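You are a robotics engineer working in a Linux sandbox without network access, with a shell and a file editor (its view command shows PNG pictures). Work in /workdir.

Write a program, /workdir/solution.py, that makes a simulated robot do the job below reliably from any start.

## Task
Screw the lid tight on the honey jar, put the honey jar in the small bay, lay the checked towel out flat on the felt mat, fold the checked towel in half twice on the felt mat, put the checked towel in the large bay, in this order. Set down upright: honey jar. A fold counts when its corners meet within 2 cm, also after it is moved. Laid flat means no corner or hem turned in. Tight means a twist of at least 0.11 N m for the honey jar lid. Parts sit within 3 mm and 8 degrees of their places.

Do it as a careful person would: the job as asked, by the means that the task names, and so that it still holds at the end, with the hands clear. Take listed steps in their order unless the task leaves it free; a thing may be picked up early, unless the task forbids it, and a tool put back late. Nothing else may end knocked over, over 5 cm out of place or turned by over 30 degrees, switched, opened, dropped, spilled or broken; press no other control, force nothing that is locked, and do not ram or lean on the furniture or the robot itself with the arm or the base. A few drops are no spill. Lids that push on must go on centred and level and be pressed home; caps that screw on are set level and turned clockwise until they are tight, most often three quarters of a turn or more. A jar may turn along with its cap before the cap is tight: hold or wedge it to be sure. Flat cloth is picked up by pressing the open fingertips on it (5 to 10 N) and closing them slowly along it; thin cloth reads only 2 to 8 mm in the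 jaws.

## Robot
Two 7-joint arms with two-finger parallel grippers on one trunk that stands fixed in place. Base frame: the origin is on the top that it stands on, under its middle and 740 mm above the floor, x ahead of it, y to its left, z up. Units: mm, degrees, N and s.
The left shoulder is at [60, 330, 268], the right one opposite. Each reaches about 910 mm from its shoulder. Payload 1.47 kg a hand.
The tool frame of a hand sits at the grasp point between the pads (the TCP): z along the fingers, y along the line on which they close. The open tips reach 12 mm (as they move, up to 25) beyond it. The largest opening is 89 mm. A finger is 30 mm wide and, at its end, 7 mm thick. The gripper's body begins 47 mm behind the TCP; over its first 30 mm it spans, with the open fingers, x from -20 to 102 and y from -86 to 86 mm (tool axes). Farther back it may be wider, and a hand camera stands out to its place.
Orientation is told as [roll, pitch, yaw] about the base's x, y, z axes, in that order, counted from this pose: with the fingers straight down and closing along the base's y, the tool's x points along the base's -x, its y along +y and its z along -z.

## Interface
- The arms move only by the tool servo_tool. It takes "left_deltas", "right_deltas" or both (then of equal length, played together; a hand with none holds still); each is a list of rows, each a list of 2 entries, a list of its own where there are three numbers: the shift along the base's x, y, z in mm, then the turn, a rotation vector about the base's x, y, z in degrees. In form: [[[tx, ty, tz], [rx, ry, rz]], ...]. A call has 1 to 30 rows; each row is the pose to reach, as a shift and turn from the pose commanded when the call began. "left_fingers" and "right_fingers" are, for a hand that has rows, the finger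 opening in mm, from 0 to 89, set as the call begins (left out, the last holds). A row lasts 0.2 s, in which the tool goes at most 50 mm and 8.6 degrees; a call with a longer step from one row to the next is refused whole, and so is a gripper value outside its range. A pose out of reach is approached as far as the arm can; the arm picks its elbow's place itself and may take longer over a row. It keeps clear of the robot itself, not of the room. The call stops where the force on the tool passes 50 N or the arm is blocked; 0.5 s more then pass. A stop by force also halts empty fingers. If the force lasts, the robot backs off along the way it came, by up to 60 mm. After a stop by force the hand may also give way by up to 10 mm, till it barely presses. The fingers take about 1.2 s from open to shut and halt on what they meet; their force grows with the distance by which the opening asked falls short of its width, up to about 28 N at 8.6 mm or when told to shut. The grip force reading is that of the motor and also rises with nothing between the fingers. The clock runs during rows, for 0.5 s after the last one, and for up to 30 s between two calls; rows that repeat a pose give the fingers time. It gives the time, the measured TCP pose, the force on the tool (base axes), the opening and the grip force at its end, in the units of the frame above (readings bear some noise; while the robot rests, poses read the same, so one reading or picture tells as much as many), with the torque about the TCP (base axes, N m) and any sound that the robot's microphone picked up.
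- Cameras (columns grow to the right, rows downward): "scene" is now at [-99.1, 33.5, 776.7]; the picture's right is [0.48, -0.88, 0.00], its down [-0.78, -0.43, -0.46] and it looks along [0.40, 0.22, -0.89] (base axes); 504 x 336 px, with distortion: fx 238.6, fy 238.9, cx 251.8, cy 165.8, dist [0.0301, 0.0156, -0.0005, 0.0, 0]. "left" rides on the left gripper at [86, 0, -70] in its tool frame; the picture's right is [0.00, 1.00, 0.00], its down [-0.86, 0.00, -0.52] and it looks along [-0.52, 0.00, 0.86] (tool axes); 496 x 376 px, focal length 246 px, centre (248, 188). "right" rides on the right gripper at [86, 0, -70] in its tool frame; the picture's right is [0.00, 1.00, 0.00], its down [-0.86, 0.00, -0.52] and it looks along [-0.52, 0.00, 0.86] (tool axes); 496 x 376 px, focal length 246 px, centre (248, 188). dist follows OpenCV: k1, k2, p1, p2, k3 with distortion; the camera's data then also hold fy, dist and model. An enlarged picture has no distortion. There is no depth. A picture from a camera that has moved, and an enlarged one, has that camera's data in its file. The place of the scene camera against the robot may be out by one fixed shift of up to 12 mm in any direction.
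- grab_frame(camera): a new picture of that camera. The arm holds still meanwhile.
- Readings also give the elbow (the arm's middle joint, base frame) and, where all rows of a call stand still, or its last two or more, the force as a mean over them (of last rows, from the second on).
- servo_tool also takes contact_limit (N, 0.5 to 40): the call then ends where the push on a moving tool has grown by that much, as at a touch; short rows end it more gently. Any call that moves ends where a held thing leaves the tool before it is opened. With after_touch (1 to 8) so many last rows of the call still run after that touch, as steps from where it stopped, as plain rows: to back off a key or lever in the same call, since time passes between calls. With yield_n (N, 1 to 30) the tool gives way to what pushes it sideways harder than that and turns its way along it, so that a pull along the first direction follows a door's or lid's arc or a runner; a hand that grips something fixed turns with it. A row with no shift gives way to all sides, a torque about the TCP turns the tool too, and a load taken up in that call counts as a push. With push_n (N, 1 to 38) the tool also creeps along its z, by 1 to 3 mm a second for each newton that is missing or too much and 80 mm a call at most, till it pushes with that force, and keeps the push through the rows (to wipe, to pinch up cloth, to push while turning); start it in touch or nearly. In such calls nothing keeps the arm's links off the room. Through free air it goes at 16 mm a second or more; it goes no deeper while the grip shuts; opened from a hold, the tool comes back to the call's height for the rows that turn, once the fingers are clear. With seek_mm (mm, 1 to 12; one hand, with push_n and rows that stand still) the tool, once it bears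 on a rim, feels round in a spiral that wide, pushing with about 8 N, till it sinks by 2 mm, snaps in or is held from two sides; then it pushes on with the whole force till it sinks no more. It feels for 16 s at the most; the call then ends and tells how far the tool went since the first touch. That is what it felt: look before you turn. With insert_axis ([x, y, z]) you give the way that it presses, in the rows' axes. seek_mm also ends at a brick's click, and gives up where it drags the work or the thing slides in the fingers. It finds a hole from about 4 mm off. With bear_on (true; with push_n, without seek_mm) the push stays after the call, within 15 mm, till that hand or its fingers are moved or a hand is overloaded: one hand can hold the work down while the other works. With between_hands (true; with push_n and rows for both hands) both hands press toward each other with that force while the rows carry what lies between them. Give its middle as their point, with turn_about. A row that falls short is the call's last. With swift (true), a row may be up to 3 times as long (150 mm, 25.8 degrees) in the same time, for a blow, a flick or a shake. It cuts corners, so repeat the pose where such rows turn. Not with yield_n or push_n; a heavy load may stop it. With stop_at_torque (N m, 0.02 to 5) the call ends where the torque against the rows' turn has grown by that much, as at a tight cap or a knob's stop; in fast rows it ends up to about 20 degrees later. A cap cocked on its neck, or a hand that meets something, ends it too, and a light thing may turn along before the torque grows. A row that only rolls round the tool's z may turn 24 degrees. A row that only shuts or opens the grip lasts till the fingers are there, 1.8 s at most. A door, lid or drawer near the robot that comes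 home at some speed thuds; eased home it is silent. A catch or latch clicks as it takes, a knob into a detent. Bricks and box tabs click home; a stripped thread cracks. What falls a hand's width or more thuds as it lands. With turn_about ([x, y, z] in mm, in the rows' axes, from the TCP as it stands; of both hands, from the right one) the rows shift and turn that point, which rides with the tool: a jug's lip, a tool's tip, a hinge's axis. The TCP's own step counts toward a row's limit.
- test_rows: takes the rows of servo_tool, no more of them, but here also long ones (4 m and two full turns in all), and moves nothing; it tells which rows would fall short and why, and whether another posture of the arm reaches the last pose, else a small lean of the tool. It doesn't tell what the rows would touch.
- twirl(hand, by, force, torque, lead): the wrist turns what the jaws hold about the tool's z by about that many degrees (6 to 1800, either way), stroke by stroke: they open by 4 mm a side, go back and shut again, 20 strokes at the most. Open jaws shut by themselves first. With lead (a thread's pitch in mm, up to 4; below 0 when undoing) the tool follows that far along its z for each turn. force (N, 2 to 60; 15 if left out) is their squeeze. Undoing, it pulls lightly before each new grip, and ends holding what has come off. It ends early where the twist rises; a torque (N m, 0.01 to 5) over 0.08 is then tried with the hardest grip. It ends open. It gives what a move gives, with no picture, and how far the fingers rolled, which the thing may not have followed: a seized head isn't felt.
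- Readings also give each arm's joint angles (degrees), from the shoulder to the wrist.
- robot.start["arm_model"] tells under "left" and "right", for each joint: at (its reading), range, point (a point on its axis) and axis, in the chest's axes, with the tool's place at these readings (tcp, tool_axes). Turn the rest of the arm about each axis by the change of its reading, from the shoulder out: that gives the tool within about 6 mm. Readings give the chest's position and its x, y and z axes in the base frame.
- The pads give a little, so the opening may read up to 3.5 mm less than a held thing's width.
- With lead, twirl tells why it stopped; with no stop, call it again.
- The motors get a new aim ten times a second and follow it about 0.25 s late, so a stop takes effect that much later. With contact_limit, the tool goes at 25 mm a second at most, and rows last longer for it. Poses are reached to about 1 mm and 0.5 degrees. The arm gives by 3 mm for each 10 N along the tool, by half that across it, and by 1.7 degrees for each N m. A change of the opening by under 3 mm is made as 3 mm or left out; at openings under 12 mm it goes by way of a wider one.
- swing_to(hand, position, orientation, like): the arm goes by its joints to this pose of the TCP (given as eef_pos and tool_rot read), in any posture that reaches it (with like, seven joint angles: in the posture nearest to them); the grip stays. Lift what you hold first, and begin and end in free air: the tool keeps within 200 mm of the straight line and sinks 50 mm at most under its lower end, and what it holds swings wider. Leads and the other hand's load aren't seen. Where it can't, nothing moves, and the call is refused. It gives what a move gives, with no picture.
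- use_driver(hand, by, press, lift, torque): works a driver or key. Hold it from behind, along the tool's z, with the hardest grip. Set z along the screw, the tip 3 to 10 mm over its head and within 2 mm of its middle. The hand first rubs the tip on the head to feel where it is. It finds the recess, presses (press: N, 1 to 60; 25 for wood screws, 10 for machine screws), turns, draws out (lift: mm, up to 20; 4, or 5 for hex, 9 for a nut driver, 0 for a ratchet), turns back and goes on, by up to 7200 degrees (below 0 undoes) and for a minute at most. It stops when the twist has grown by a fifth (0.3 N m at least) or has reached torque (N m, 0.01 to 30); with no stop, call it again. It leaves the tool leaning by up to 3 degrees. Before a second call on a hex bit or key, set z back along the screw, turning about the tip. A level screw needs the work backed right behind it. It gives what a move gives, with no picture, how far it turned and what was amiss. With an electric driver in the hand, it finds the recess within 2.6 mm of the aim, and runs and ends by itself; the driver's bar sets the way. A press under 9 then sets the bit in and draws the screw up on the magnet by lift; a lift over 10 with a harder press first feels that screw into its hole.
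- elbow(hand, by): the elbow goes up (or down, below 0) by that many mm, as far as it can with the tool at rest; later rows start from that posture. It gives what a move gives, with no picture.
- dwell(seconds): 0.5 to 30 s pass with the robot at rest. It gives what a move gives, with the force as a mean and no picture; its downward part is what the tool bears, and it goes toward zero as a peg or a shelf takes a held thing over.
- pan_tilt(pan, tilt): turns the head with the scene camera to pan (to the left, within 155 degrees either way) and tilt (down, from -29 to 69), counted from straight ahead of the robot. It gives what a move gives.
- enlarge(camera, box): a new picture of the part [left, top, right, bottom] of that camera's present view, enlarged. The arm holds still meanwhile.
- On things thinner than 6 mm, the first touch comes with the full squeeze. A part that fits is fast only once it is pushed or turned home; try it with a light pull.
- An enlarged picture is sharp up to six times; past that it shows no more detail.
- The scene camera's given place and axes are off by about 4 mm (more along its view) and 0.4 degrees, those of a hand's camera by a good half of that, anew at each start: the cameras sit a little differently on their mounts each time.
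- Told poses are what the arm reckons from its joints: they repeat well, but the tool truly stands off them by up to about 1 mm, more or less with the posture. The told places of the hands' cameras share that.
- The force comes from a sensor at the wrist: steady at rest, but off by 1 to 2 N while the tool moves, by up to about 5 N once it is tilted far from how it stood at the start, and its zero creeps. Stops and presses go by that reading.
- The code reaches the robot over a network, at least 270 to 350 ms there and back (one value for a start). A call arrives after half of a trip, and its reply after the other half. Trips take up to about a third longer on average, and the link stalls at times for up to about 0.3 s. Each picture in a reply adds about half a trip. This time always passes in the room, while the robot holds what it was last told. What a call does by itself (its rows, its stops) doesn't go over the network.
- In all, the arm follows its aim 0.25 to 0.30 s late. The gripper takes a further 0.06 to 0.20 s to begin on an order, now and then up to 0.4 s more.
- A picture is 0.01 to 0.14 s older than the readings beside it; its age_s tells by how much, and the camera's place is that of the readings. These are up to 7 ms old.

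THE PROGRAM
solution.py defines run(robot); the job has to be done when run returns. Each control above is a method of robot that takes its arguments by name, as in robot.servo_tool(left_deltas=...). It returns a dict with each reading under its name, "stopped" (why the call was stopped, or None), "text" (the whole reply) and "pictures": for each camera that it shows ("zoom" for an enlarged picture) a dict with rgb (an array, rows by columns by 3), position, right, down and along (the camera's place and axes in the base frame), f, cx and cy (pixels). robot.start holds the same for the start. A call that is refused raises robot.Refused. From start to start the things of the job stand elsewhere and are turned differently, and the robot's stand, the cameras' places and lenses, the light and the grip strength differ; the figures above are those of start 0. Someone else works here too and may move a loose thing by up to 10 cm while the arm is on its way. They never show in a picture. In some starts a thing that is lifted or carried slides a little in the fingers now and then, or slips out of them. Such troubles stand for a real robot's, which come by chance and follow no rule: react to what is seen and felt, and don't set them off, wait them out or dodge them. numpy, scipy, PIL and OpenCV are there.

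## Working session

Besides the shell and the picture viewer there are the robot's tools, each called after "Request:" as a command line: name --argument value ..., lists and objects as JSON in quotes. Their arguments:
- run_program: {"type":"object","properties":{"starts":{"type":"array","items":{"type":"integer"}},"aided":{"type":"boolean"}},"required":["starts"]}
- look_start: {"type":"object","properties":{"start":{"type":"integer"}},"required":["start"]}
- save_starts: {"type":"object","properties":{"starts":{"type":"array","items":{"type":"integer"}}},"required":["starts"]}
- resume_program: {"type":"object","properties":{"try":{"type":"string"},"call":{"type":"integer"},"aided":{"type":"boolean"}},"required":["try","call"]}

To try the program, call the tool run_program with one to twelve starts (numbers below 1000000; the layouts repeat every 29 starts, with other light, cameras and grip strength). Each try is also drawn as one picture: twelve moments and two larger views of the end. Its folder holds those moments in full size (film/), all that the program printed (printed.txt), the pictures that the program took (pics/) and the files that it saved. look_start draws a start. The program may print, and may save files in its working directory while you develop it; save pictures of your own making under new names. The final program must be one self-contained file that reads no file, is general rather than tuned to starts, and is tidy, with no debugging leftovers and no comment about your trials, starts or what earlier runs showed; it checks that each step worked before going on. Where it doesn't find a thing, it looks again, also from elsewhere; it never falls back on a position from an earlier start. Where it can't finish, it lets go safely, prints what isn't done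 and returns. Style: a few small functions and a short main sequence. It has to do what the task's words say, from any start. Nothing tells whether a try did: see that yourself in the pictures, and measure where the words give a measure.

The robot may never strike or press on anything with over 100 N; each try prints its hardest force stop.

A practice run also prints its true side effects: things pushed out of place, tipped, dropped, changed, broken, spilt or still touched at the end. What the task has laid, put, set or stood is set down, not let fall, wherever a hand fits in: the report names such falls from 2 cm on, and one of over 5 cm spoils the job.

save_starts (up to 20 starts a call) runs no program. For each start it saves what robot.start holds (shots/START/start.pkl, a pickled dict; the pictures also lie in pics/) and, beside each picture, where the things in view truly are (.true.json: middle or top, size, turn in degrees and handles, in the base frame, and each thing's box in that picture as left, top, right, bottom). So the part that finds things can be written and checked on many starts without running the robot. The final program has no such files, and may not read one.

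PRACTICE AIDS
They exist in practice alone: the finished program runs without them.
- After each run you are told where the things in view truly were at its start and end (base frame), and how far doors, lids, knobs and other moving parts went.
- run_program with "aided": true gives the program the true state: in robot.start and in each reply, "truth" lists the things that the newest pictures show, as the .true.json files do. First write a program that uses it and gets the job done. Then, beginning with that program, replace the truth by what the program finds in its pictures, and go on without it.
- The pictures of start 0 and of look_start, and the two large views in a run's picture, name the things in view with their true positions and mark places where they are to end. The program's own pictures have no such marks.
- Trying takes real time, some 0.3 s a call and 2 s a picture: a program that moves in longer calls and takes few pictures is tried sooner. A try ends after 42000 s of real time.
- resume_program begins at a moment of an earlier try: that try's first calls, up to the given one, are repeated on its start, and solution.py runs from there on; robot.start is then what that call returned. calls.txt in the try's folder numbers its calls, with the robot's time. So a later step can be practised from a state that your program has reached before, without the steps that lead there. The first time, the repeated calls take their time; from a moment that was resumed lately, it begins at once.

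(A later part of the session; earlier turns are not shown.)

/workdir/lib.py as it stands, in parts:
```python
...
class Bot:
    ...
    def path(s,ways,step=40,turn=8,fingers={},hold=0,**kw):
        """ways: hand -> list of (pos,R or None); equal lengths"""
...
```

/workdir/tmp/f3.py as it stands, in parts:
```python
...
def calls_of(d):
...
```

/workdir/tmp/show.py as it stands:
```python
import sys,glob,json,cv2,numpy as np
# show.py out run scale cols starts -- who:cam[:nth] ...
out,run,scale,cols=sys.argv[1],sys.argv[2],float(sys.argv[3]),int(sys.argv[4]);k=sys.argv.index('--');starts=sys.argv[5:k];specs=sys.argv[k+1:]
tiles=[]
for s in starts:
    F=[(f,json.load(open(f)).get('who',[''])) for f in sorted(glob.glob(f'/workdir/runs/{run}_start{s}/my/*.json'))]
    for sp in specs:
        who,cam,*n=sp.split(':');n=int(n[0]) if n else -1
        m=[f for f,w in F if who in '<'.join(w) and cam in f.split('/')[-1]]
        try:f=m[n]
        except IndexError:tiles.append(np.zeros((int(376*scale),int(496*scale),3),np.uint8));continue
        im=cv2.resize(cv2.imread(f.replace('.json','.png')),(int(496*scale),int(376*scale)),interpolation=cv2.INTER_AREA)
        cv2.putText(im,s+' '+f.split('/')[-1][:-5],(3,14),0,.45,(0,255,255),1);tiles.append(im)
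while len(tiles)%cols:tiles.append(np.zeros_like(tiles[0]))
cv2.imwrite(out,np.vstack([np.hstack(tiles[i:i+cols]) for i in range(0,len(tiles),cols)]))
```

```bash
cd /workdir && python3 tmp/f5.py 075 63 65 80 78 59 | cut -c1-170; ls; ls tmp | tr '\n' ' '; grep -n "REFUSED" runs/075_start59/log.txt | cut -c1-400
```

```text
== 59
#203 look<see_ [[475,-50,12],[451,-67,16],[488,-52,2],[486,-51,1]] S=42 top 32 {} side [array(
#210 nip<pinch [[471,-43,18],[448,-60,14],[485,-46,8],[484,-45,8]] S=40 top 39 {r:(3.8,[308,120,32])}
#212 clamp_pac [[472,-37,19],[450,-56,12],[486,-38,10],[484,-39,9]] S=40 top 92 {r:(3.5,[311,106,91])}
#215 clamp_pac [[471,-33,19],[450,-52,11],[486,-32,10],[485,-34,10]] S=41 top 91 {l:(69.4,[399,113,49])}
#222 clamp_pac [[471,-43,17],[448,-60,12],[485,-43,8],[483,-44,7]] S=41 top 65 {l:(3.8,[398,113,49])}
#223 clamp_pac [[471,-43,17],[448,-60,12],[485,-43,8],[483,-44,7]] S=41 top 65 {} clamp 3.8
#224 carry<cla [[451,49,112],[434,21,100],[417,-9,92],[453,48,118]] S=72 top 335 {l:(3.8,[423,17,315])} fold_and_sto
== 63
#215 look<see_ [[482,-3,4],[481,-6,5],[487,-9,10],[487,-18,7]] S=16 top 33 {} side [array(
#222 nip<pinch [[482,-2,4],[480,-4,5],[479,-2,12],[480,-13,8]] S=12 top 41 {r:(3.6,[323,178,34])}
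#224 clamp_pac [[481,4,4],[480,2,5],[479,4,12],[480,-7,8]] S=12 top 97 {r:(3.2,[323,164,95])}
#235 clamp_pac [[481,4,4],[479,2,5],[478,6,11],[479,-7,8]] S=13 top 65 {} clamp 8.8
#236 carry<cla [[469,107,123],[469,104,121],[472,85,124],[482,96,113]] S=22 top 335 {l:(4.0,[423,60,315])}
#237 lay_in_ba [[60,657,110],[63,657,107],[84,655,106],[75,669,96]] S=24 top 319 {l:(3.6,[96,600,299])}
#240 lay_in_ba [[184,665,10],[188,668,9],[191,638,7],[177,674,7]] S=39 top 79 {l:(3.6,[341,600,58])} TROUBLE late
== 65
#203 look<see_ [[474,-63,4],[472,-66,5],[493,-50,10],[486,-64,2]] S=27 top 25 {} side [array(
#210 nip<pinch [[472,-62,4],[470,-65,5],[482,-48,14],[478,-62,5]] S=23 top 26 {r:(7.0,[325,140,34])}
#211 rise<nip [[467,-58,4],[465,-60,6],[458,-44,15],[455,-57,8]] S=20 top 35 {r:(3.3,[323,140,44])}
#212 clamp_pac [[468,-52,4],[465,-54,6],[457,-38,15],[455,-51,8]] S=21 top 85 {r:(3.3,[324,127,94])}
#223 clamp_pac [[468,-52,4],[465,-55,6],[457,-38,15],[455,-51,8]] S=21 top 63 {} clamp 4.4
#224 carry<cla [[458,39,114],[464,15,97],[456,3,138],[462,14,122]] S=43 top 331 {l:(4.4,[414,14,314])}
#225 lay_in_ba [[35,600,99],[58,599,81],[67,593,124],[56,599,107]] S=44 top 316 {l:(4.1,[47,551,300])}
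#226 lay_in_ba [[29,601,99],[51,598,81],[63,593,123],[51,599,107]] S=44 top 316 {}
#228 lay_in_ba [[144,629,7],[118,617,7],[192,590,7],[160,599,7]] S=79 top 66 {l:(4.4,[292,549,49])}
#240 closeup<l [[143,630,7],[117,617,7],[192,590,7],[159,600,7]] S=80 top 35 {} packet in th fold_and_sto
== 78
#235 look<see_ [[449,-78,7],[455,-79,6],[486,-61,4],[492,-51,4]] S=51 top 27 {} side [array(
#242 nip<pinch [[442,-71,7],[447,-73,6],[473,-53,4],[480,-45,4]] S=46 top 31 {r:(3.9,[316,136,33])}
#244 clamp_pac [[442,-66,7],[448,-69,6],[473,-48,4],[479,-39,4]] S=46 top 89 {r:(3.6,[318,124,94])}
#247 clamp_pac [[442,-62,7],[447,-68,6],[472,-43,4],[478,-35,4]] S=45 top 89 {l:(69.9,[400,104,50])}
#255 clamp_pac [[442,-62,7],[447,-68,6],[472,-44,4],[478,-36,4]] S=45 top 74 {} clamp 3.6
#256 carry<cla [[451,18,117],[448,17,109],[477,7,136],[475,5,139]] S=42 top 348 {l:(3.6,[403,6,314])}
#257 lay_in_ba [[87,597,102],[87,590,93],[100,622,121],[102,621,124]] S=46 top 332 {l:(3.6,[96,550,300])}
#259 lay_in_ba [[86,598,103],[87,591,94],[100,622,121],[102,621,124]] S=45 top 332 {} TROUBLE late
== 80
#211 look<see_ [[481,43,4],[476,24,4],[499,26,7],[501,26,4]] S=26 top 30 {} side [array(
#218 nip<pinch [[480,44,4],[473,29,4],[488,33,9],[491,32,4]] S=18 top 34 {r:(3.4,[315,209,32])}
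#220 clamp_pac [[480,46,4],[474,37,4],[487,43,9],[491,42,5]] S=18 top 89 {r:(3.0,[315,195,92])}
#223 clamp_pac [[480,46,4],[474,37,4],[486,49,10],[490,45,7]] S=18 top 87 {l:(69.9,[401,193,50])}
#231 clamp_pac [[480,46,4],[474,37,4],[486,49,10],[490,44,7]] S=18 top 69 {} clamp 8.4
#232 carry<cla [[474,115,130],[470,113,126],[431,78,113],[490,115,143]] S=76 top 338 {l:(4.6,[415,95,315])}
#233 lay_in_ba [[85,759,116],[87,758,112],[111,713,97],[89,781,129]] S=78 top 323 {l:(4.2,[96,698,300])}
#234 lay_in_ba [[80,758,115],[83,757,111],[109,713,97],[86,780,129]] S=78 top 322 {}
#236 lay_in_ba [[188,769,9],[188,766,7],[182,702,7],[207,776,7]] S=78 top 72 {l:(4.2,[341,698,49])}
#248 closeup<l [[190,771,9],[188,766,7],[182,702,7],[207,776,7]] S=78 top 36 {} packet in th fold_and_sto
__pycache__
built.py
dev.py
kin.py
lib.py
mont.py
pics
runs
shots
solution.py
src
start0
tmp
vis.py
__pycache__ a.png aim.py b.png batch.json batch.py bay.py br.py built.py c1.py cal.py cal2.py crop.py cs.sh e1.py e70.py e71.py ed.py exp.json exp1.py exp2.py exp3.py exp3_a.py exp3_b.py exp3_c.py exp_jar.py f1.py f2.py f3.py f4.py f5.py fake.py flat.py fs.txt ik.py ik1.py ik2.py j1.py job.py lg.sh m.png mont0.png mont1.png mont2.png pic.py queue.json seat.py show.py sol_019.py sol_batch_wrapper.py sol_exp.py src_017 src_019 src_045 src_057 src_058 src_059 src_064 src_065 src_066 src_067 src_068 src_069 src_071 src_075 src_before_scene st.py sum.py t1.py t10.py t2.py t3.py t4.py t5.py t6.py t7.py t8.py v1.py x z.py 575:225 swing_to ['lay_in_bay', 'fold_and_stow'] REFUSED it found no way there; nothing moved {'hand': 'left', 'position': [47.3450927734375, 548.7608642578125, 299.5], 'like': [-93.3107640194138, 0.0, 0.0, 130.0, 0.0, 60.0, -3.3107640194137957], 'orientation': [0.0, 0.0, -90.0]}
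```

```bash
cd /workdir && python3 tmp/show.py tmp/m.png 075 0.62 5 63 65 80 -- lay_in_bay:left:0 lay_in_bay:left:1 lay_in_bay:left:2 see_bay:left:0 closeup:zoom:-1
```

```text
(no output)
```

View /workdir/tmp/m.png

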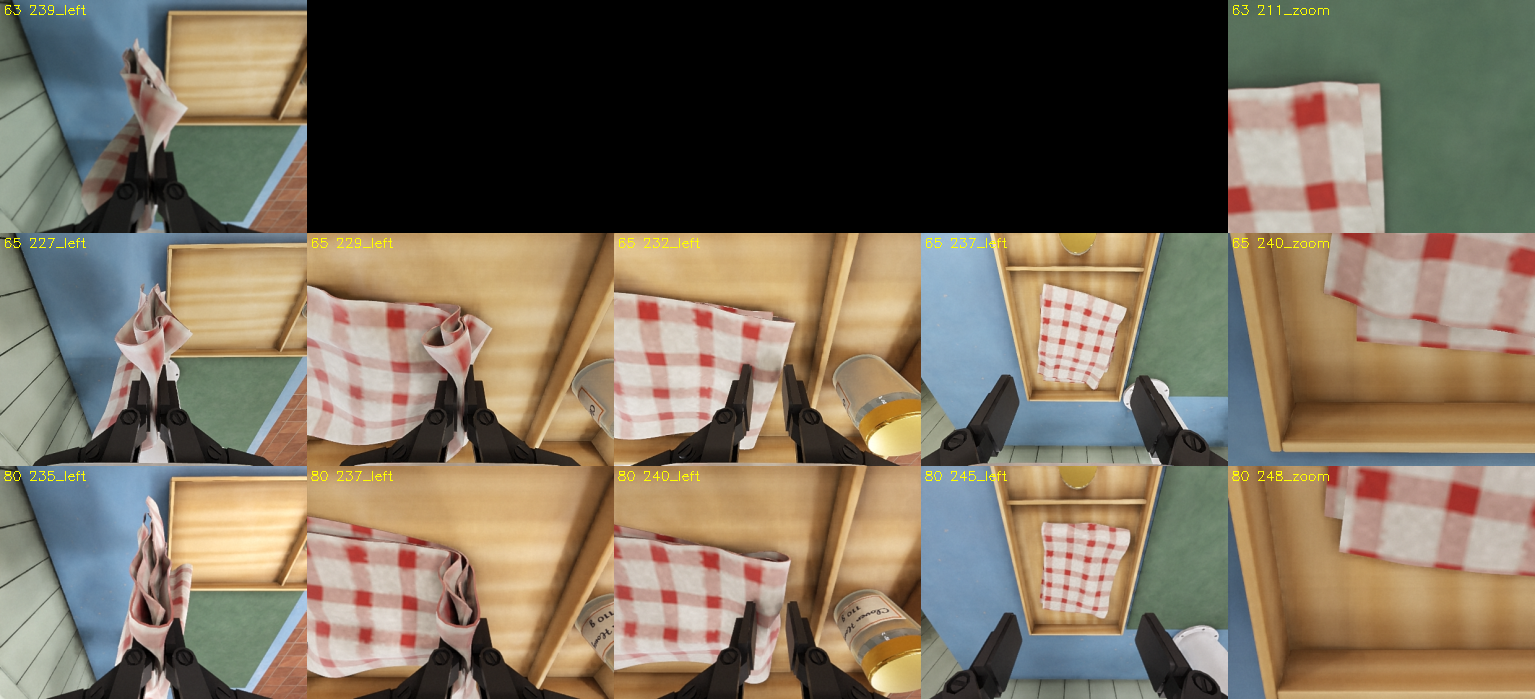

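```bash
cd /workdir && for d in 057 058 059 064 065 066 067 068 069; do echo "=== $d"; grep -h -A2 '^def ' tmp/src_$d/g_fold.py 2>/dev/null | grep -E '^def|"""' | cut -c1-170; done; ls -d runs/0[56]* | sed 's/_start.*//' | uniq -c | tr '\n' ' '
```

```text
=== 057
def see_side(rig, hand, table, near, outward, height, yaw, level=MAT_TOP):
    """The middle of the towel's side that faces outward, the way it truly faces, and the outline."""
def check_size(rig, table, size, name):
def fold_lengthwise(rig, table, corners):
    """Lift the towel by the middles of its short sides, so that the halves hang together, and lay it down again."""
def pinch_hems(rig, hem, outward):
    """Pinch both layers at the strip's open side, and tell whether the lower one came along.
def hold_middle(rig, table, strip):
    """Take the strip by its middle: the hems in the left hand, the crease in the right."""
def fold_across(rig, table, strip):
    """Lift the strip by its middle and lay it down doubled, with the new crease to the left."""
def scooping(crease, outward, inset, z, opening=70):
    """The slanted pose in which the lower finger ends this far in from the crease, at this height."""
def smooth_packet(rig, packet):
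    """Stroke the top layer away from the second crease, so that it wraps the inner layers tightly."""
def clamp_packet(rig, table, packet):
    """Slide a finger under the second crease and take all four layers flat between the pads."""
def lift_packet(rig, outward):
def lay_in_bay(rig, tray):
    """Lay the hanging towel in the large bay, drawing it over the near wall, which keeps its layers together."""
=== 058
def see_side(rig, hand, table, near, outward, height, yaw, level=MAT_TOP):
    """The middle of the towel's side that faces outward, the way it truly faces, and the outline."""
def check_size(rig, table, size, name):
def fold_lengthwise(rig, table, corners):
    """Lift the towel by the middles of its short sides, so that the halves hang together, and lay it down again."""
def pinch_hems(rig, hem, outward):
    """Pinch both layers at the strip's open side, and tell whether the lower one came along.
def hold_middle(rig, table, strip):
    """Take the strip by its middle: the hems in the left hand, the crease in the right."""
def fold_across(rig, table, strip):
    """Lift the strip by its middle and lay it down doubled, with the new crease to the left."""
def scooping(xy, outward, z):
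    """The slanted pose, open toward the cloth, in which the lower finger ends at this place and height."""
def pinch_crease_end(rig, corner, outward):
    """Pinch the packet's corner where all its layers join."""
def clamp_packet(rig, table, packet):
    """Take all four layers flat between the left pads, while the right hand raises the crease by one end."""
def lay_in_bay(rig, tray):
    """Lay the hanging towel in the large bay, drawing it over the near wall, which keeps its layers together."""
=== 059
def see_side(rig, hand, table, near, outward, height, yaw, level=MAT_TOP):
    """The middle of the towel's side that faces outward, the way it truly faces, and the outline."""
def check_size(rig, table, size, name):
def fold_lengthwise(rig, table, corners):
    """Lift the towel by the middles of its short sides, so that the halves hang together, and lay it down again."""
def pinch_hems(rig, hem, outward):
    """Pinch both layers at the strip's open side, and tell whether the lower one came along.
def pinch_from_near(rig, low, opening=PINCH_OPENING):
    """Pinch with the right hand, which comes in from the robot's side, past the left one."""
def hold_middle(rig, table, strip):
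    """Take the strip by its middle: the hems in the left hand, the crease in the right."""
def fold_across(rig, table, strip):
    """Lift the strip by its middle and lay it down doubled, with the new crease to the left."""
def scooping(xy, outward, z):
    """The slanted pose, open toward the cloth, in which the lower finger ends at this place and height."""
def pinch_crease_end(rig, corner, outward):
    """Pinch the packet's corner where all its layers join."""
def clamp_packet(rig, table, packet):
    """Take all four layers flat between the left pads, while the right hand raises the crease by one end."""
def lay_in_bay(rig, tray):
    """Lay the hanging towel in the large bay, drawing it over the near wall, which keeps its layers together."""
=== 064
def see_side(rig, hand, table, near, outward, height, yaw, level=MAT_TOP):
    """The middle of the towel's side that faces outward, the way it truly faces, and the outline."""
def check_size(rig, table, size, name):
def fold_lengthwise(rig, table, corners):
    """Lift the towel by the middles of its short sides, so that the halves hang together, and lay it down again."""
def pinch_from_near(rig, low, opening=PINCH_OPENING):
    """Pinch with the right hand, which comes in from the robot's side, past the left one."""
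def grip_ridge(rig, hem, outward):
    """Close the left hand on the open end of the ridge and bring it level; tell whether both layers came along."""
def hold_middle(rig, table, strip):
    """Take the strip by its middle. Lifting the crease raises a ridge in both layers, right across to the hems."""
def fold_across(rig, table, strip):
    """Lift the strip by its middle and lay it down doubled, with the new crease to the left."""
def scooping(xy, outward, z):
    """The slanted pose, open toward the cloth, in which the lower finger ends at this place and height."""
def pinch_crease_end(rig, corner, outward):
    """Pinch the packet's corner where all its layers join."""
def clamp_packet(rig, table, packet):
    """Take all four layers flat between the left pads, while the right hand raises the crease by one end."""
def lay_in_bay(rig, tray):
    """Lay the hanging towel in the large bay, drawing it over the near wall, which keeps its layers together."""
=== 065
def see_side(rig, hand, table, near, outward, height, yaw, level=MAT_TOP):
    """The middle of the towel's side that faces outward, the way it truly faces, and the outline."""
def check_size(rig, table, size, name):
def draw_strip(rig, table, middle, span, skew=0):
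    """Draw the hanging halves in over the table's edge, until the middle of their crease lies at this place."""
def fold_lengthwise(rig, table, corners):
    """Lift the towel by the middles of its short sides, so that the halves hang together, and lay it down again."""
def jut_corners(rig, table):
    """Lay the strip down askew, so that its right corners jut out over the table's edge; tell where they are."""
def edgewise(point, tilt, turn):
    """The pose of the left hand that points to the right, camera outward, with the inner corner of its fingers here."""
def clamp_corners(rig, table, corner):
    """Take the jutting corners flat between the left pads."""
def carry_end(rig, side, points, **options):
    """Carry the strip's end: the corners through the points, the crease at `side` from them."""
def fold_across(rig, table):
    """Hang the strip up by its right end, lay its lower half down, and bring the held end back over that."""
def pinch_from_near(rig, low, opening=PINCH_OPENING):
    """Pinch with the right hand, which comes in from the robot's side, past the left one."""
def scooping(xy, outward, z):
    """The slanted pose, open toward the cloth, in which the lower finger ends at this place and height."""
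def pinch_crease_end(rig, corner, outward):
    """Pinch the packet's corner where all its layers join."""
def clamp_packet(rig, table, packet):
    """Take all four layers flat between the left pads, while the right hand raises the crease by one end."""
def lay_in_bay(rig, tray):
    """Lay the hanging towel in the large bay, drawing it over the near wall, which keeps its layers together."""
=== 066
def see_side(rig, hand, table, near, outward, height, yaw, level=MAT_TOP):
    """The middle of the towel's side that faces outward, the way it truly faces, and the outline."""
def check_size(rig, table, size, name):
def draw_strip(rig, table, crease, span, skew=0):
    """Draw the hanging halves in over the table's edge, until the left end of their crease lies at this place."""
def fold_lengthwise(rig, table, corners):
    """Lift the towel by the middles of its short sides, so that the halves hang together, and lay it down again."""
def see_corner(picture, table, end, side):
    """The strip's corners at one end, given that end of its crease."""
def edgewise(point, tilt, turn):
    """The pose of the left hand that points to the right, camera outward, with the inner corner of its fingers here."""
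def clamp_corners(rig, table, corner):
    """Take the jutting corners flat between the left pads."""
def take_pleat(rig, end):
    """Close the right hand on the pleat that stands where the left one held the crease."""
def fold_across(rig, table, ends):
    """Carry the strip's left end over to its right end."""
def pinch_from_near(rig, low, opening=PINCH_OPENING):
    """Pinch with the right hand, which comes in from the robot's side, past the left one."""
def scooping(xy, outward, z):
    """The slanted pose, open toward the cloth, in which the lower finger ends at this place and height."""
def pinch_crease_end(rig, corner, outward):
    """Pinch the packet's corner where all its layers join."""
def clamp_packet(rig, table, packet):
    """Take all four layers flat between the left pads, while the right hand raises the crease by one end."""
def lay_in_bay(rig, tray):
    """Lay the hanging towel in the large bay, drawing it over the near wall, which keeps its layers together."""
=== 067
def see_side(rig, hand, table, near, outward, height, yaw, level=MAT_TOP):
    """The middle of the towel's side that faces outward, the way it truly faces, and the outline."""
def check_packet(outline, place):
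def draw_strip(rig, table, crease, span):
    """Draw the hanging halves in over the table's edge, askew, until the left end of their crease lies at this place."""
def fold_lengthwise(rig, table, corners):
    """Lift the towel by the middles of its short sides, so that the halves hang together, and lay it down again.
def strip_corner(ends, hand):
    """Where the strip's two corners at that hand's end are due."""
def see_right_corner(picture, table, due):
def edgewise(point, tilt, turn):
    """The pose of the left hand that points to the right, camera outward, with the inner corner of its fingers here."""
def clamp_corners(rig, table, corner):
    """Take the jutting corners flat between the left pads."""
def take_pleat(rig, end):
    """Pinch the crease with the right hand where the left one held it."""
def fold_across(rig, table, ends):
    """Carry the strip's left end over to its right end."""
def pinch_from_near(rig, low, opening=PINCH_OPENING):
    """Pinch with the right hand, which comes in from the robot's side, past the left one."""
def scooping(xy, outward, z):
    """The slanted pose, open toward the cloth, in which the lower finger ends at this place and height."""
def pinch_crease_end(rig, corner, outward):
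    """Pinch the packet's corner where all its layers join."""
def clamp_packet(rig, table, packet):
    """Take all four layers flat between the left pads, while the right hand raises the crease by one end."""
def see_bay(rig, tray):
def lay_in_bay(rig, tray):
    """Lay the hanging towel in the large bay, drawing it over the near wall, which keeps its layers together."""
=== 068
def see_side(rig, hand, table, near, outward, height, yaw, level=MAT_TOP):
    """The middle of the towel's side that faces outward, the way it truly faces, and the outline."""
def check_packet(outline, place):
def draw_strip(rig, table, crease, span):
    """Draw the hanging halves in over the table's edge, askew, until the left end of their crease lies at this place."""
def fold_lengthwise(rig, table, corners):
    """Lift the towel by the middles of its short sides, so that the halves hang together, and lay it down again.
def strip_corner(ends, hand):
    """Where the strip's two corners at that hand's end are due."""
def see_right_corner(picture, table, due):
def edgewise(point, tilt, turn):
    """The pose of the left hand that points to the right, camera outward, with the inner corner of its fingers here."""
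def clamp_corners(rig, table, corner):
    """Take the jutting corners flat between the left pads."""
def take_pleat(rig, end):
    """Pinch the crease with the right hand where the left one held it."""
def fold_across(rig, table, ends):
    """Carry the strip's left end over to its right end."""
def pinch_from_near(rig, low, opening=PINCH_OPENING):
    """Pinch with the right hand, which comes in from the robot's side, past the left one."""
def scooping(xy, outward, z):
    """The slanted pose, open toward the cloth, in which the lower finger ends at this place and height."""
def pinch_crease_end(rig, corner, outward):
    """Pinch the packet's corner where all its layers join."""
def clamp_packet(rig, table, packet):
    """Take all four layers flat between the left pads, while the right hand raises the crease by one end."""
def see_bay(rig, tray):
def lay_in_bay(rig, tray):
    """Lay the hanging towel in the large bay, drawing it over the near wall, which keeps its layers together."""
=== 069
def see_side(rig, hand, table, near, outward, height, yaw, level=MAT_TOP):
    """The middle of the towel's side that faces outward, the way it truly faces, and the outline."""
def check_packet(outline, place):
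def draw_strip(rig, table, crease, span):
    """Draw the hanging halves in over the table's edge, askew, until the left end of their crease lies at this place."""
def fold_lengthwise(rig, table, corners):
    """Lift the towel by the middles of its short sides, so that the halves hang together, and lay it down again.
def strip_corner(ends, hand):
    """Where the strip's two corners at that hand's end are due."""
def see_right_corner(picture, table, due):
def edgewise(point, tilt, turn):
    """The pose of the left hand that points to the right, camera outward, with the inner corner of its fingers here."""
def clamp_corners(rig, table, corner):
    """Take the jutting corners flat between the left pads."""
def take_pleat(rig, end):
    """Pinch the crease with the right hand where the left one held it."""
def fold_across(rig, table, ends):
    """Carry the strip's left end over to its right end."""
def pinch_from_near(rig, low, opening=PINCH_OPENING):
    """Pinch with the right hand, which comes in from the robot's side, past the left one."""
def scooping(xy, outward, z):
    """The slanted pose, open toward the cloth, in which the lower finger ends at this place and height."""
def pinch_crease_end(rig, corner, outward):
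    """Pinch the packet's corner where all its layers join."""
def clamp_packet(rig, table, packet):
    """Take all four layers flat between the left pads, while the right hand raises the crease by one end."""
def see_bay(rig, tray):
def lay_in_bay(rig, tray):
    """Lay the hanging towel in the large bay, drawing it over the near wall, which keeps its layers together."""
      1 runs/050       1 runs/051       1 runs/052       1 runs/053       1 runs/054       1 runs/055       1 runs/056       1 runs/057      12 runs/058      12 runs/059       1 runs/060       1 runs/061       1 runs/062       1 runs/063      12 runs/064      12 runs/065      12 runs/066      12 runs/067      12 runs/068      12 runs/069 
```

```bash
cd /workdir && for f in a b c; do echo "=== $f"; cut -c1-200 tmp/exp3_$f.py | head -70; done
```

```text
=== a
import numpy as np,json
from scipy.spatial.transform import Rotation as R
X,Y=np.eye(2)
def boxes(M):
    def box(c,size):
        c=np.array(c[:2]);return M.Box([c+np.array(size)/2*[a,b] for a in(1,-1) for b in(1,-1)])
    return box([315,160],M.MAT_SIZE),box([325,585],M.TRAY_SIZE)
def short(w): return 13*(max(w-22,0)/67)**2
def go(M,rig,spy):
    Q=json.load(open('/workdir/tmp/queue.json'));job=Q.pop(0);json.dump(Q,open('/workdir/tmp/queue.json','w'));M.print(job)
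    mat,tray=boxes(M)
    def C():return np.array(spy.truth['checked towel']['own_corners'])
    def truth(tag=''):
        t=spy.truth['checked towel'];M.print(tag,C().astype(int).tolist(),t['lies_open'],t['top_z'],'w',rig.width('left'),rig.width('right'))
    def scoop_pose(inner,outward,yaw,w,tilt,z):
        p=np.array([0,0,0,*(tilt*M.across(outward)),yaw]);A=M.tool_axes(p)
        s=-np.sign(A[:2,1]@outward)
        p[:3]=np.array([*inner,z])-A@[0,s*w/2,M.FINGER_REACH-short(w)];return p
    def lever(hand,outward,zero):
        F=rig.read(hand,'force')-zero[0];T=rig.read(hand,'ft_torque')-zero[1]
        T=T-np.cross(M.tool_axes(rig.pose(hand))[:,2]*0.022,F)
        return -1000*(T[:2]@M.across(outward))/max(F[2],1),F[2]
    def scoop(hand,edge,outward,yaw,w,thick,force=8,pin=True,gap=5):
        inner=edge+(gap-w)*outward;tilt=lambda w:np.degrees(np.arcsin(thick/(w+4)))
        low=scoop_pose(inner,outward,yaw,w,tilt(w),M.MAT_TOP+thick+1.5)
        M.travel(rig,hand,M.placed(low,z=130));rig.go(hand,M.placed(low,z=low[2]+20),fingers=w,rest=2)
        zero=rig.read(hand,'force'),rig.read(hand,'ft_torque')
        rig.go(hand,low,step=10);rig.grip([hand],w,rows=4,push_n=force);M.print('lever',lever(hand,outward,zero),rig.pose(hand))
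        if pin:
            z=M.MAT_TOP+thick+1.5+rig.pose(hand)[2]-low[2]
            for v in np.linspace(w,20,4)[1:]:
                p=scoop_pose(inner,outward,yaw,v,min(tilt(v),7),z)
                rig.go(hand,p,fingers=float(v),step=4,push_n=force,may_stop=True);M.print('lever',v,lever(hand,outward,zero),rig.pose(hand));truth()
        rig.grip([hand],0,rows=2,push_n=force);truth('closed')
        rig.pinched[hand]=np.array([0,0,M.FINGER_REACH]);M.rise(rig,[hand],14,may_stop=True)
    def plain(hand,low,w,force):
        M.travel(rig,hand,M.placed(low,z=130));M.press(rig,hand,M.placed(low,z=low[2]-short(w)+1),w,force);rig.grip([hand],w,rows=3,push_n=force)
        rig.grip([hand],0,rows=2,push_n=force);truth('closed');rig.pinched[hand]=M.touching_point(low);M.rise(rig,[hand],14,may_stop=True)
    if job['kind'] in('plain','scoop'):
        hem=np.array([512.,120]);c0=C()
        if job['kind']=='plain':plain('left',M.leaning(hem-job['inset']*X,job['lean']) if job['lean'] else M.pinching('left',hem-job['inset']*X,Y,180),job['w'],job['force'])
        else:scoop('left',hem,X,270,job['w'],job['thick'],job.get('force',8),job.get('pin',True))
        M.rise(rig,['left'],70,may_stop=True);truth('lifted')
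        rig.call('enlarge',camera='left',box=[124,60,372,300])
        if (np.abs(c0[:,1]-120)-np.abs(C()[:,1]-120)).min()<22:return
        M.rise(rig,['left'],-60,may_stop=True)
        crease=np.array([349.,120]);o=M.find_towel(rig.overview(),tray,crease,150,6)
        crease[0]=o[np.abs(o[:,1]-120)<25,0].min();M.print('crease',crease)
        low=M.leaning(crease+5*X,-17);low[5]=360
        M.travel(rig,'right',low+[-60,-120,120,0,0,0]);rig.go('right',low+[-25,0,75,0,0,0],fingers=44)
        M.pinch(rig,'right',low);truth('crease pinched')
        x,y,_=(M.tips(rig,'left')+M.tips(rig,'right'))/2
        M.shift_pair(rig,[[x,y,250]],step=30);truth('hang');M.print(M.tips(rig,'left'),M.tips(rig,'right'))
        rig.go('right',rig.pose('right')-[25,0,0,0,0,0],contact_limit=2,may_stop=True);truth('taut');M.print(M.tips(rig,'right'));rig.overview()
        x,y,_=(M.tips(rig,'left')+M.tips(rig,'right'))/2
        M.shift_pair(rig,[[x,y+110,240]],rest=2)
        M.shift_pair(rig,[[x,y-20,140],[x,y-130,40],[x,y-160,M.MAT_TOP+10]],step=25);truth('laid')
        rig.grip(M.HANDS,36,rows=3);M.rise(rig,M.HANDS,45,may_stop=True);M.rise(rig,M.HANDS,25,may_stop=True)
        rig.go('right',rig.pose('right')+[-30,-120,70,0,0,0]);M.look(rig,'left',(x+20,y-40),220,180);truth('end')
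=== b
import numpy as np,json
from scipy.spatial.transform import Rotation as R
X,Y=np.eye(2)
def boxes(M):
    def box(c,size):
        c=np.array(c[:2]);return M.Box([c+np.array(size)/2*[a,b] for a in(1,-1) for b in(1,-1)])
    return box([315,160],M.MAT_SIZE),box([325,585],M.TRAY_SIZE)
def short(w): return 13*(max(w-22,0)/67)**2
def d(x=0,y=0,z=0,rx=0,ry=0,rz=0):return np.array([x,y,z,rx,ry,rz],float)
def go(M,rig,spy):
    Q=json.load(open('/workdir/tmp/queue.json'));job=Q.pop(0);json.dump(Q,open('/workdir/tmp/queue.json','w'));M.print(job)
    mat,tray=boxes(M)
    def C():return np.array(spy.truth['checked towel']['own_corners'])
    def truth(tag=''):
        t=spy.truth['checked towel'];M.print(tag,C().astype(int).tolist(),t['lies_open'],t['top_z'],'w',rig.width('left'),rig.width('right'))
    def lean_back(xy,lean,yaw=360):
        p=M.leaning(xy,-lean);p[5]=yaw;return p
    if job['kind']=='three':
        hem=np.array([512.,120]);crease=hem-162.5*X
        M.travel(rig,'left',M.holding('left',[*(hem+30*X),150],180))
        low=lean_back(hem-job['d']*X,job['lean'])
        M.travel(rig,'right',low+d(-60,-40,120))
        M.pinch(rig,'right',low);truth('top pinched');p0=rig.pose('right')
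        rig.go('right',p0+d(-12,0,35),p0+d(-38,0,62),step=25);truth('top lifted');rig.picture('left')
        M.pinch(rig,'left',M.pinching('left',hem+(15-job['overlap'])*X,Y,180));truth('bottom pinched');rig.picture('left')
        rig.go('right',p0+d(-14,0,35),p0+d(-job['overlap']+3,0,4),step=20);truth('top back');rig.picture('left')
        rig.grip(['right'],36,rows=2);rig.go('right',rig.pose('right')+d(-30,0,45),may_stop=True);truth('top released');rig.picture('left')
        o=M.find_towel(rig.picture('right'),tray,crease,120,7)
        crease[0]=o[np.abs(o[:,1]-120)<20,0].min();M.print('crease',crease)
        low=lean_back(crease+6*X,12)
        M.pinch(rig,'right',low);truth('crease pinched')
        x,y,_=(M.tips(rig,'left')+M.tips(rig,'right'))/2
        M.shift_pair(rig,[[x,y,60]],step=30)
        rig.go('right',rig.pose('right')-d(20),contact_limit=2,may_stop=True);truth('taut');M.print(M.tips(rig,'left'),M.tips(rig,'right'))
        x,y,_=(M.tips(rig,'left')+M.tips(rig,'right'))/2
        M.shift_pair(rig,[[x,y,240]],step=30);truth('hang');rig.picture('left');rig.picture('right')
        x-=25
        M.shift_pair(rig,[[x,y+100,235]],rest=2)
        M.shift_pair(rig,[[x,y-30,140],[x,y-140,40],[x,y-170,M.MAT_TOP+12]],step=25);truth('laid')
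        rig.grip(M.HANDS,30,rows=3);M.rise(rig,M.HANDS,45,may_stop=True);M.rise(rig,M.HANDS,25,may_stop=True)
        rig.go('right',rig.pose('right')+d(-30,-120,70));M.look(rig,'left',(x+20,y-50),220,180);truth('end')
=== c
import numpy as np,json
from scipy.spatial.transform import Rotation as R
X,Y=np.eye(2)
def boxes(M):
    def box(c,size):
        c=np.array(c[:2]);return M.Box([c+np.array(size)/2*[a,b] for a in(1,-1) for b in(1,-1)])
    return box([315,160],M.MAT_SIZE),box([325,585],M.TRAY_SIZE)
def short(w): return 13*(max(w-22,0)/67)**2
def d(x=0,y=0,z=0,rx=0,ry=0,rz=0):return np.array([x,y,z,rx,ry,rz],float)
def go(M,rig,spy):
    Q=json.load(open('/workdir/tmp/queue.json'));job=Q.pop(0);json.dump(Q,open('/workdir/tmp/queue.json','w'));M.print(job)
    mat,tray=boxes(M)
    def C():return np.array(spy.truth['checked towel']['own_corners'])
    def truth(tag=''):
        t=spy.truth['checked towel'];M.print(tag,str(C().astype(int).tolist()).replace(' ',''),t['lies_open'],t['top_z'],'w',rig.width('left'),rig.width('right'))
    def lean_back(xy,lean,yaw=360):
        p=M.leaning(xy,-lean);p[5]=yaw;return p
    if job['kind']=='pinch':
        hem=np.array([512.,job.get('y',120)]);h='right';w=job.get('w',44);f=job.get('f',7)
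        low=lean_back(hem-job['d']*X,job['lean'])
        rig.go(h,M.placed(low,z=low[2]+25),fingers=w);rig.go(h,low,step=30)
        rig.grip([h],w,rows=3,push_n=f);rig.grip([h],0,rows=2,push_n=f);truth('closed')
        M.rise(rig,[h],job.get('up',110),may_stop=True);truth('lifted')
        if job.get('pic'):rig.picture('left')
    def finger_pose(near,lean,yaw=180):
        # near corner of the finger ends at this place
        p=np.array([0,0,0,0,lean,yaw],float)
        return M.tips_at(p,near,M.MAT_TOP+3,np.array([-15 if yaw==180 else 15,0,M.FINGER_REACH]))
    if job['kind']=='drag':
        hem=np.array([512.,job.get('y',120)]);h='left';w=job.get('w',44);f=job.get('f',7)
        a=hem-job['over']*X;b=a-job['drag']*X
        low=finger_pose(a,job['l0'])
        if rig.pose('right')[1]>0:rig.go('right',rig.pose('right')+d(-90,-130,40))
        rig.go(h,M.placed(low,z=low[2]+15),fingers=w);rig.go(h,low,step=30)
        rig.grip([h],w,rows=3,push_n=job.get('f0',4));p=rig.pose(h);M.print(p-low)
        rig.go(h,p-d(job['drag']),step=4,push_n=job.get('f0',4));truth('dragged');rig.call('enlarge',camera='left',box=[164,130,332,290])
        p=rig.pose(h);rig.go(h,p+finger_pose(b,job['l1'])-finger_pose(b,job['l0']),turn=4,push_n=f,rest=2)
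        rig.grip([h],0,rows=2,push_n=f);truth('closed');rig.call('enlarge',camera='left',box=[164,130,332,290])
        M.rise(rig,[h],14,may_stop=True);M.rise(rig,[h],job.get('up',90),may_stop=True);truth('lifted');rig.picture('left')
    def finish(y0=120):
        crease=np.array([349.,y0]);o=M.find_towel(rig.overview(),tray,crease+[30,-100],300,6)
        crease[0]=np.median(o[(np.abs(np.abs(o[:,1]-y0)-30)<10)&(o[:,0]<420),0]);M.print('crease',crease)
        low=lean_back(crease+7*X,17)
        M.travel(rig,'right',low+[-60,-120,120,0,0,0]);rig.go('right',low+[-25,0,75,0,0,0],fingers=44)
        M.pinch(rig,'right',low);truth('crease pinched')
        x,y,_=(M.tips(rig,'left')+M.tips(rig,'right'))/2
        M.shift_pair(rig,[[x,y,80]],step=30);M.print(M.tips(rig,'left'),M.tips(rig,'right'))
        rig.go('right',rig.pose('right')-[25,0,0,0,0,0],contact_limit=1.5,may_stop=True);truth('taut');M.print(M.tips(rig,'right'))
        x,y,_=(M.tips(rig,'left')+M.tips(rig,'right'))/2
        M.shift_pair(rig,[[x-20,y,250]],step=30);truth('hang');rig.picture('left');x-=20
        M.shift_pair(rig,[[x,y+110,240]],rest=2)
        M.shift_pair(rig,[[x,y-20,140],[x,y-130,40],[x,y-160,M.MAT_TOP+10]],step=25);truth('laid')
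        rig.grip(M.HANDS,36,rows=3);M.rise(rig,M.HANDS,45,may_stop=True);M.rise(rig,M.HANDS,25,may_stop=True)
        rig.go('right',rig.pose('right')+[-30,-120,70,0,0,0]);M.look(rig,'left',(x+20,y-40),220,180);truth('end')
    if job['kind']=='rock':
        hem=np.array([512.,job.get('y',120)]);h='left';w=job.get('w',44);f=job.get('f',7);c0=C()
        a=hem-job['over']*X
        low=finger_pose(a,job['l0'])
        rig.go(h,M.placed(low,z=low[2]+15),fingers=w);rig.go(h,low,step=30)
        rig.grip([h],w,rows=3,push_n=job.get('f0',4));p=rig.pose(h)
        rig.go(h,p-d(job['drag']),step=6,push_n=job.get('f0',4));truth('dragged')
        low=M.leaning(hem-job['far']*X,job['l1'])
        rig.go(h,low,turn=6,push_n=f,rest=2);rig.call('enlarge',camera='left',box=[164,130,332,290])
        rig.grip([h],0,rows=2,push_n=f);truth('closed');rig.call('enlarge',camera='left',box=[164,130,332,290]);rig.pinched[h]=M.touching_point(low)
        M.rise(rig,[h],14,may_stop=True);M.rise(rig,[h],40,may_stop=True);truth('lifted');rig.picture('left')
        if (np.abs(c0[:,1]-120)-np.abs(C()[:,1]-120)).min()<22:return
        M.rise(rig,[h],-40,may_stop=True);finish()
    if job['kind']=='finish':
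        rig.pinched['left']=M.touching_point(rig.pose('left'));finish()
    def scoop_pose(inner,outward,yaw,w,tilt,z):
```

```bash
cd /workdir && cat > tmp/f6.py <<'E'
import sys,glob,numpy as np,itertools;sys.path.insert(0,'/workdir/tmp')
from f3 import calls_of
spread=lambda C:max(np.linalg.norm((a-b)[:2]) for a,b in itertools.combinations(C,2))
for run in sys.argv[1:]:
  for d in sorted(glob.glob(f'/workdir/runs/{run}_start*')):
    calls=calls_of(d);out=[]
    i=[k for k,c in enumerate(calls) if 'fold_lengthwise' in c['h']]
    if not i:print(d[14:],'-');continue
    seen=set()
    for c in calls[i[0]:]:
        h=c['h'].split()[4] if len(c['h'].split())>4 else ''
        for n in c['notes']:
            if n.startswith(('TROUBLE','packet','clamp','size','corners','hems')):out.append(' '.join(n.split())[:34]+' S=%.0f'%spread(c['C']))
    print(d[14:],' | '.join(out)[:230])
E
python3 tmp/f6.py 058 059 064 065 066 067 068 069; sed -n '/^def edgewise/,/^def pinch_from_near/p' tmp/src_069/g_fold.py
```

```text
058_start0 -
058_start1 TROUBLE late S=522
058_start11 TROUBLE late S=503
058_start14 TROUBLE no corner of the towel was S=48
058_start15 TROUBLE too little of the towel li S=435
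058_start17 -
058_start19 TROUBLE late S=454
058_start20 TROUBLE late S=462
058_start21 -
058_start26 -
058_start4 TROUBLE late S=549
058_start9 TROUBLE late S=497
059_start24 TROUBLE late S=382
059_start25 TROUBLE late S=488
059_start27 TROUBLE late S=405
059_start28 TROUBLE late S=536
059_start31 TROUBLE late S=521
059_start34 TROUBLE late S=407
059_start35 TROUBLE late S=557
059_start41 clamp 3.2 S=21
059_start45 TROUBLE late S=410
059_start51 clamp 3.2 S=34
059_start52 TROUBLE late S=458
059_start55 TROUBLE late S=507
064_start30 clamp 3.1 S=27
064_start32 TROUBLE late S=105
064_start33 -
064_start36 clamp 3.2 S=25
064_start37 TROUBLE late S=456
064_start38 TROUBLE late S=438
064_start39 TROUBLE late S=448
064_start42 clamp 3.3 S=17
064_start43 TROUBLE late S=516
064_start44 clamp 3.2 S=25 | TROUBLE late S=333
064_start46 TROUBLE late S=528
064_start47 TROUBLE late S=396
065_start30 corners [545.2 -89.7] 2.5 [ 0.4 0. S=457 | clamp 4.0 S=34 | TROUBLE late S=99
065_start32 corners [592.4 -90.4] 2.0 [-3.5 -3 S=454 | TROUBLE late S=22
065_start36 corners [548.2 -90.3] 2.6 [ 2.9 -2 S=456 | TROUBLE the second fold is not eve S=38
065_start37 -
065_start39 corners [541.5 -88.9] 1.9 [-4.3 -1 S=455 | TROUBLE late S=26
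065_start42 TROUBLE late S=458
065_start43 corners [594.6 -89.6] 2.3 [-1.3 -1 S=459 | TROUBLE the second fold is not eve S=118
065_start45 -
065_start46 corners [548.8 -89.7] 2.5 [ 2.9 -3 S=453 | TROUBLE the second fold is not eve S=22
065_start47 corners [593.9 -89.9] 2.4 [-1.1 -2 S=458 | TROUBLE late S=47
065_start49 corners [592.6 -89.9] 2.4 [-2.8 -1 S=456 | TROUBLE the second fold is not eve S=64
065_start51 corners [597.8 -90.5] 2.3 [ 4.3 -0 S=458 | TROUBLE the second fold is not eve S=34
066_start30 corners [535.1 274.3] 2.5 [-10.9 0 S=456 | TROUBLE the second fold is not eve S=36
066_start31 corners [530.8 280.6] 2.3 [-17.5 0 S=457 | TROUBLE late S=58
066_start32 corners [577.8 334.1] 2.6 [-20. 0. S=457 | TROUBLE the second fold is not eve S=46
066_start36 corners [538.4 270.5] 2.6 [-9.9 0. S=457 | clamp 9.6 S=38
066_start39 corners [525.7 281.5] 2.9 [-21.5 0 S=454 | TROUBLE late S=29
066_start43 corners [583.6 328.7] 2.3 [-13.5 0 S=457 | TROUBLE late S=25
066_start46 -
066_start47 corners [587.1 328.9] 2.4 [-9.6 0. S=460 | TROUBLE the second fold is not eve S=65
066_start49 corners [579.9 281. ] 2.7 [-18.7 0 S=456 | clamp 3.2 S=35 | TROUBLE stopped (left hand): the a S=60
066_start50 TROUBLE late S=459
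066_start51 corners [583. 347.2] 2.3 [-12.1 0. S=456 | TROUBLE the towel slipped from the S=54
066_start52 corners [532.4 346.6] 2.4 [-15.3 0 S=456 | TROUBLE the towel slipped from the S=68
067_start29 corners [549.3 362.2] 2.5 [ 2.5 0. S=455 | packet on the mat [335.5 45.5] [17 S=36 | clamp 6.8 S=66 | packet in the large bay [229.8 635 S=64
067_start31 -
067_start33 corners [599.3 336.8] 2.9 [ 2.7 0. S=456 | packet on the mat [394.7 27.4] [17 S=61 | clamp 3.5 S=58 | packet in the large bay [287.1 583 S=38
067_start38 corners [599.3 336.7] 2.3 [ 1.7 0. S=458 | packet on the mat [395.6 25.6] [17 S=74 | clamp 4.0 S=76 | TROUBLE late S=41
067_start39 corners [549.4 303.3] 2.6 [ 2.9 0. S=455 | packet on the mat [341.1 -13.4] [1 S=49 | clamp 3.5 S=47 | packet in the large bay [223.2 531 S=66
067_start41 -
067_start44 corners [598.8 337.1] 2.4 [ 1.7 0. S=455 | packet on the mat [398.2 30.9] [17 S=78 | TROUBLE late S=78
067_start48 corners [598.2 336.9] 2.2 [ 1.9 0. S=456 | packet on the mat [391. 28.5] [175 S=14 | clamp 3.7 S=14 | packet in the large bay [289. 575. S=62
067_start49 corners [599.6 303.1] 2.7 [ 2. 0.  S=456 | packet on the mat [394.5 -9. ] [17 S=22 | clamp 3.5 S=81 | packet in the large bay [279.1 521 S=51
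067_start50 corners [500.9 300.6] 2.3 [ 1.2 0. S=465 | packet on the mat [292.9 -23.4] [1 S=16 | TROUBLE late S=26
067_start51 corners [598.7 337.3] 2.3 [ 2.2 0. S=456 | packet on the mat [390.2 17.6] [18 S=22 | clamp 3.2 S=21 | packet in the large bay [290.8 678 S=53
067_start54 corners [546.5 304.9] 2.4 [ 0.7 0. S=457 | packet on the mat [339.7 -5.1] [17 S=51 | clamp 3.1 S=48 | packet in the large bay [232.2 531 S=63
068_start29 corners [548.1 363. ] 2.8 [ 1.4 0. S=456 | packet on the mat [328.9 27.3] [17 S=60 | TROUBLE late S=55
068_start31 corners [549.2 302.3] 2.3 [ 1.4 0. S=455 | packet on the mat [338.7 -21.5] [1 S=41 | clamp 3.5 S=52 | TROUBLE late S=62
068_start33 corners [599.2 336.1] 2.4 [ 1.1 0. S=455 | packet on the mat [388.4 12.4] [17 S=42 | clamp 3.2 S=37 | TROUBLE late S=35
068_start38 corners [599.1 335.9] 2.7 [ 1.9 0. S=457 | TROUBLE late S=249
068_start39 corners [548.2 301.9] 2.6 [ 1.8 0. S=456 | packet on the mat [336.1 -24.2] [1 S=25 | TROUBLE late S=25
068_start41 corners [547.5 303. ] 2.5 [ 1.1 0. S=459 | packet on the mat [331. -30.2] [17 S=7 | TROUBLE late S=9
068_start44 corners [599.6 336.6] 2.8 [ 2.5 0. S=460 | packet on the mat [382.7 -0.9] [17 S=84 | clamp 3.6 S=83 | TROUBLE late S=59
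068_start45 corners [498.3 304.9] 2.7 [ 2.2 0. S=454 | TROUBLE late S=166
068_start48 -
068_start49 corners [599.3 301.9] 2.4 [ 1.9 0. S=456 | packet on the mat [379. -30.4] [18 S=19 | clamp 5.1 S=25 | packet in the large bay [276. 535. S=102
068_start51 corners [598.1 336.5] 2.3 [ 1.7 0. S=458 | packet on the mat [360.7 -60.9] [1 S=44 | TROUBLE stopped in row 3 (left han S=44
068_start54 -
069_start10 -
069_start15 -
069_start2 corners [548.9 302.1] 2.4 [ 2.6 0. S=457 | packet on the mat [353. 9.6] [178. S=82 | clamp 3.1 S=81 | packet in the large bay [237.8 528 S=47
069_start20 corners [599.6 300.1] 2.6 [ 0.1 0. S=455 | packet on the mat [395. 1.9] [178. S=22 | clamp 3.3 S=32 | packet in the large bay [285.3 526 S=35
069_start31 corners [549.8 301.8] 2.3 [ 2.4 0. S=456 | packet on the mat [348.7 6.1] [175 S=30 | clamp 3.1 S=49 | TROUBLE late S=26
069_start33 corners [599.3 336.1] 2.4 [ 1.8 0. S=455 | packet on the mat [400.3 48.7] [17 S=6 | clamp 4.5 S=16 | TROUBLE late S=50
069_start38 corners [599. 336.5] 2.3 [ 1.3 0.  S=456 | packet on the mat [398.3 39.8] [17 S=33 | clamp 3.6 S=37 | packet in the large bay [294.6 576 S=33
069_start39 corners [548.3 301.8] 2.9 [ 1.6 0. S=457 | TROUBLE late S=115
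069_start4 corners [598.5 337. ] 2.4 [ 0.6 0. S=456 | TROUBLE late S=12
069_start44 corners [599.3 336.6] 2.4 [ 1.5 0. S=455 | packet on the mat [401.3 39.9] [17 S=8 | TROUBLE late S=24
069_start49 corners [599.8 302.5] 2.4 [ 2.2 0. S=456 | TROUBLE late S=10
069_start9 -
def edgewise(point, tilt, turn):
    """The pose of the left hand that points to the right, camera outward, with the inner corner of its fingers here."""
    pose = np.array([0, 0, 0, *(tilt * direction(180 - turn)), 180 - turn])
    return pose + np.append(point - tool_axes(pose) @ [-FINGER_HALF_WIDTH, 0, FINGER_REACH], [0, 0, 0])


def clamp_corners(rig, table, corner):
    """Take the jutting corners flat between the left pads."""
    beside = lambda out, back, z: edgewise([table.brink + out, corner[1] - VARIANT.get("deep", CORNER_DEPTH) + back, z], 75, 12)
    rig.go("left", placed(rig.pose("left"), z=CLEAR_HEIGHT), reach("left", [table.brink - 30, corner[1] + 15, 170], 180), fingers=60)
    rig.go("left", beside(45, 15, 90), beside(40, 15, 0))
    rig.go("left", beside(3, 0, 0), contact_limit=3, may_stop=True)
    rig.grip(["left"], 0)
    pose = rig.pose("left")
    rig.pinched["left"] = np.array([(np.append(corner, 0) - pose[:3]) @ tool_axes(pose)[:, 0], 0, FINGER_REACH])
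    print("corners", corner, rig.width("left"), rig.pinched["left"])


def take_pleat(rig, end):
    """Pinch the crease with the right hand where the left one held it."""
    lean = np.clip((radius("right", end) - 700) / 4.5, 12, 30)
    low = leaning(end - 8 * ALONG + VARIANT.get("onto", 4) * OUTWARD, -ALONG, lean, 180 + heading(ALONG))
    low[3:5] -= 3 * ALONG
    rig.go("right", rig.pose("right") + [0, 0, 40, 0, 0, 0], placed(low, z=low[2] + 75), turn=8.5)
    if not any(pinch(rig, "right", low, opening) for opening in (VARIANT.get("wide", 48), 62)):
        raise Trouble("the towel's crease could not be pinched")
    print("pleat", rig.width("right"), rig.read("right", "force"))


def fold_across(rig, table, ends):
    """Carry the strip's left end over to its right end."""
    clamp_corners(rig, table, strip_corner(ends, "left"))
    take_pleat(rig, ends["left"])
    check_pinches(rig)
    poses, starts = {hand: rig.pose(hand) for hand in HANDS}, {hand: tips(rig, hand)[:2] for hand in HANDS}
    mirrored = {hand: np.array([1, -1]) * ([OUTWARD, ALONG] @ (starts[hand] - strip_corner(ends, "left"))) for hand in HANDS}
    shorts = {"left": VARIANT.get("lag", 40), "right": VARIANT.get("short", 55)}

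    def pose_at(hand, corner, short, share, z, turn):
        goal = corner + (mirrored[hand] * [0.98, 1] + [0, short]) @ [OUTWARD, ALONG]
        turn = turn if hand == "left" else min(2 * share, 1) * (VARIANT.get("lean", 14) - np.linalg.norm(poses[hand][3:5]))
        turned = swivel(poses[hand], poses[hand][:3], poses[hand][:3], [*(turn * OUTWARD), 0])
        return tips_at(turned, starts[hand] + share * (goal - starts[hand]), z, rig.pinched[hand])

    def carry_end(corner, *stages):
        rig.move({hand: [pose_at(hand, corner, shorts[hand], *stage) for stage in stages] for hand in HANDS}, step=22, turn=6)
        check_pinches(rig)

    corner, high = strip_corner(ends, "right"), VARIANT.get("high", 30)
    carry_end(corner, (0.04, 45, 5), (0.27, 115, 35), (0.55, 150, 55), (0.8, 85 + high / 2, 55))
    corner = see_right_corner(rig.picture("left"), table, corner)
    carry_end(corner, (1, high, 55))
    rig.overview()
    slip_off(rig, "right")
    rig.picture("right")
    rig.go("right", np.array([300, -330, 170, 0, 0, 230]))
    park(rig, "right")
    rig.overview()
    rig.go("left", pose_at("left", corner, VARIANT.get("spare", 4), 1, 19, 122), step=10, turn=4)
    rig.picture("left")
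    slip_off(rig, "left", 14, np.append(45 * OUTWARD, 0), 15)
    rig.picture("left")
    rig.go("left", rig.pose("left") + [0, 0, 50, 0, 0, 0], reach("left", [*corner, CLEAR_HEIGHT], 180))
    rig.picture("left")
    return check_packet(see_towel(rig, table), "on the mat")


def pinch_from_near(rig, low, opening=PINCH_OPENING):
```

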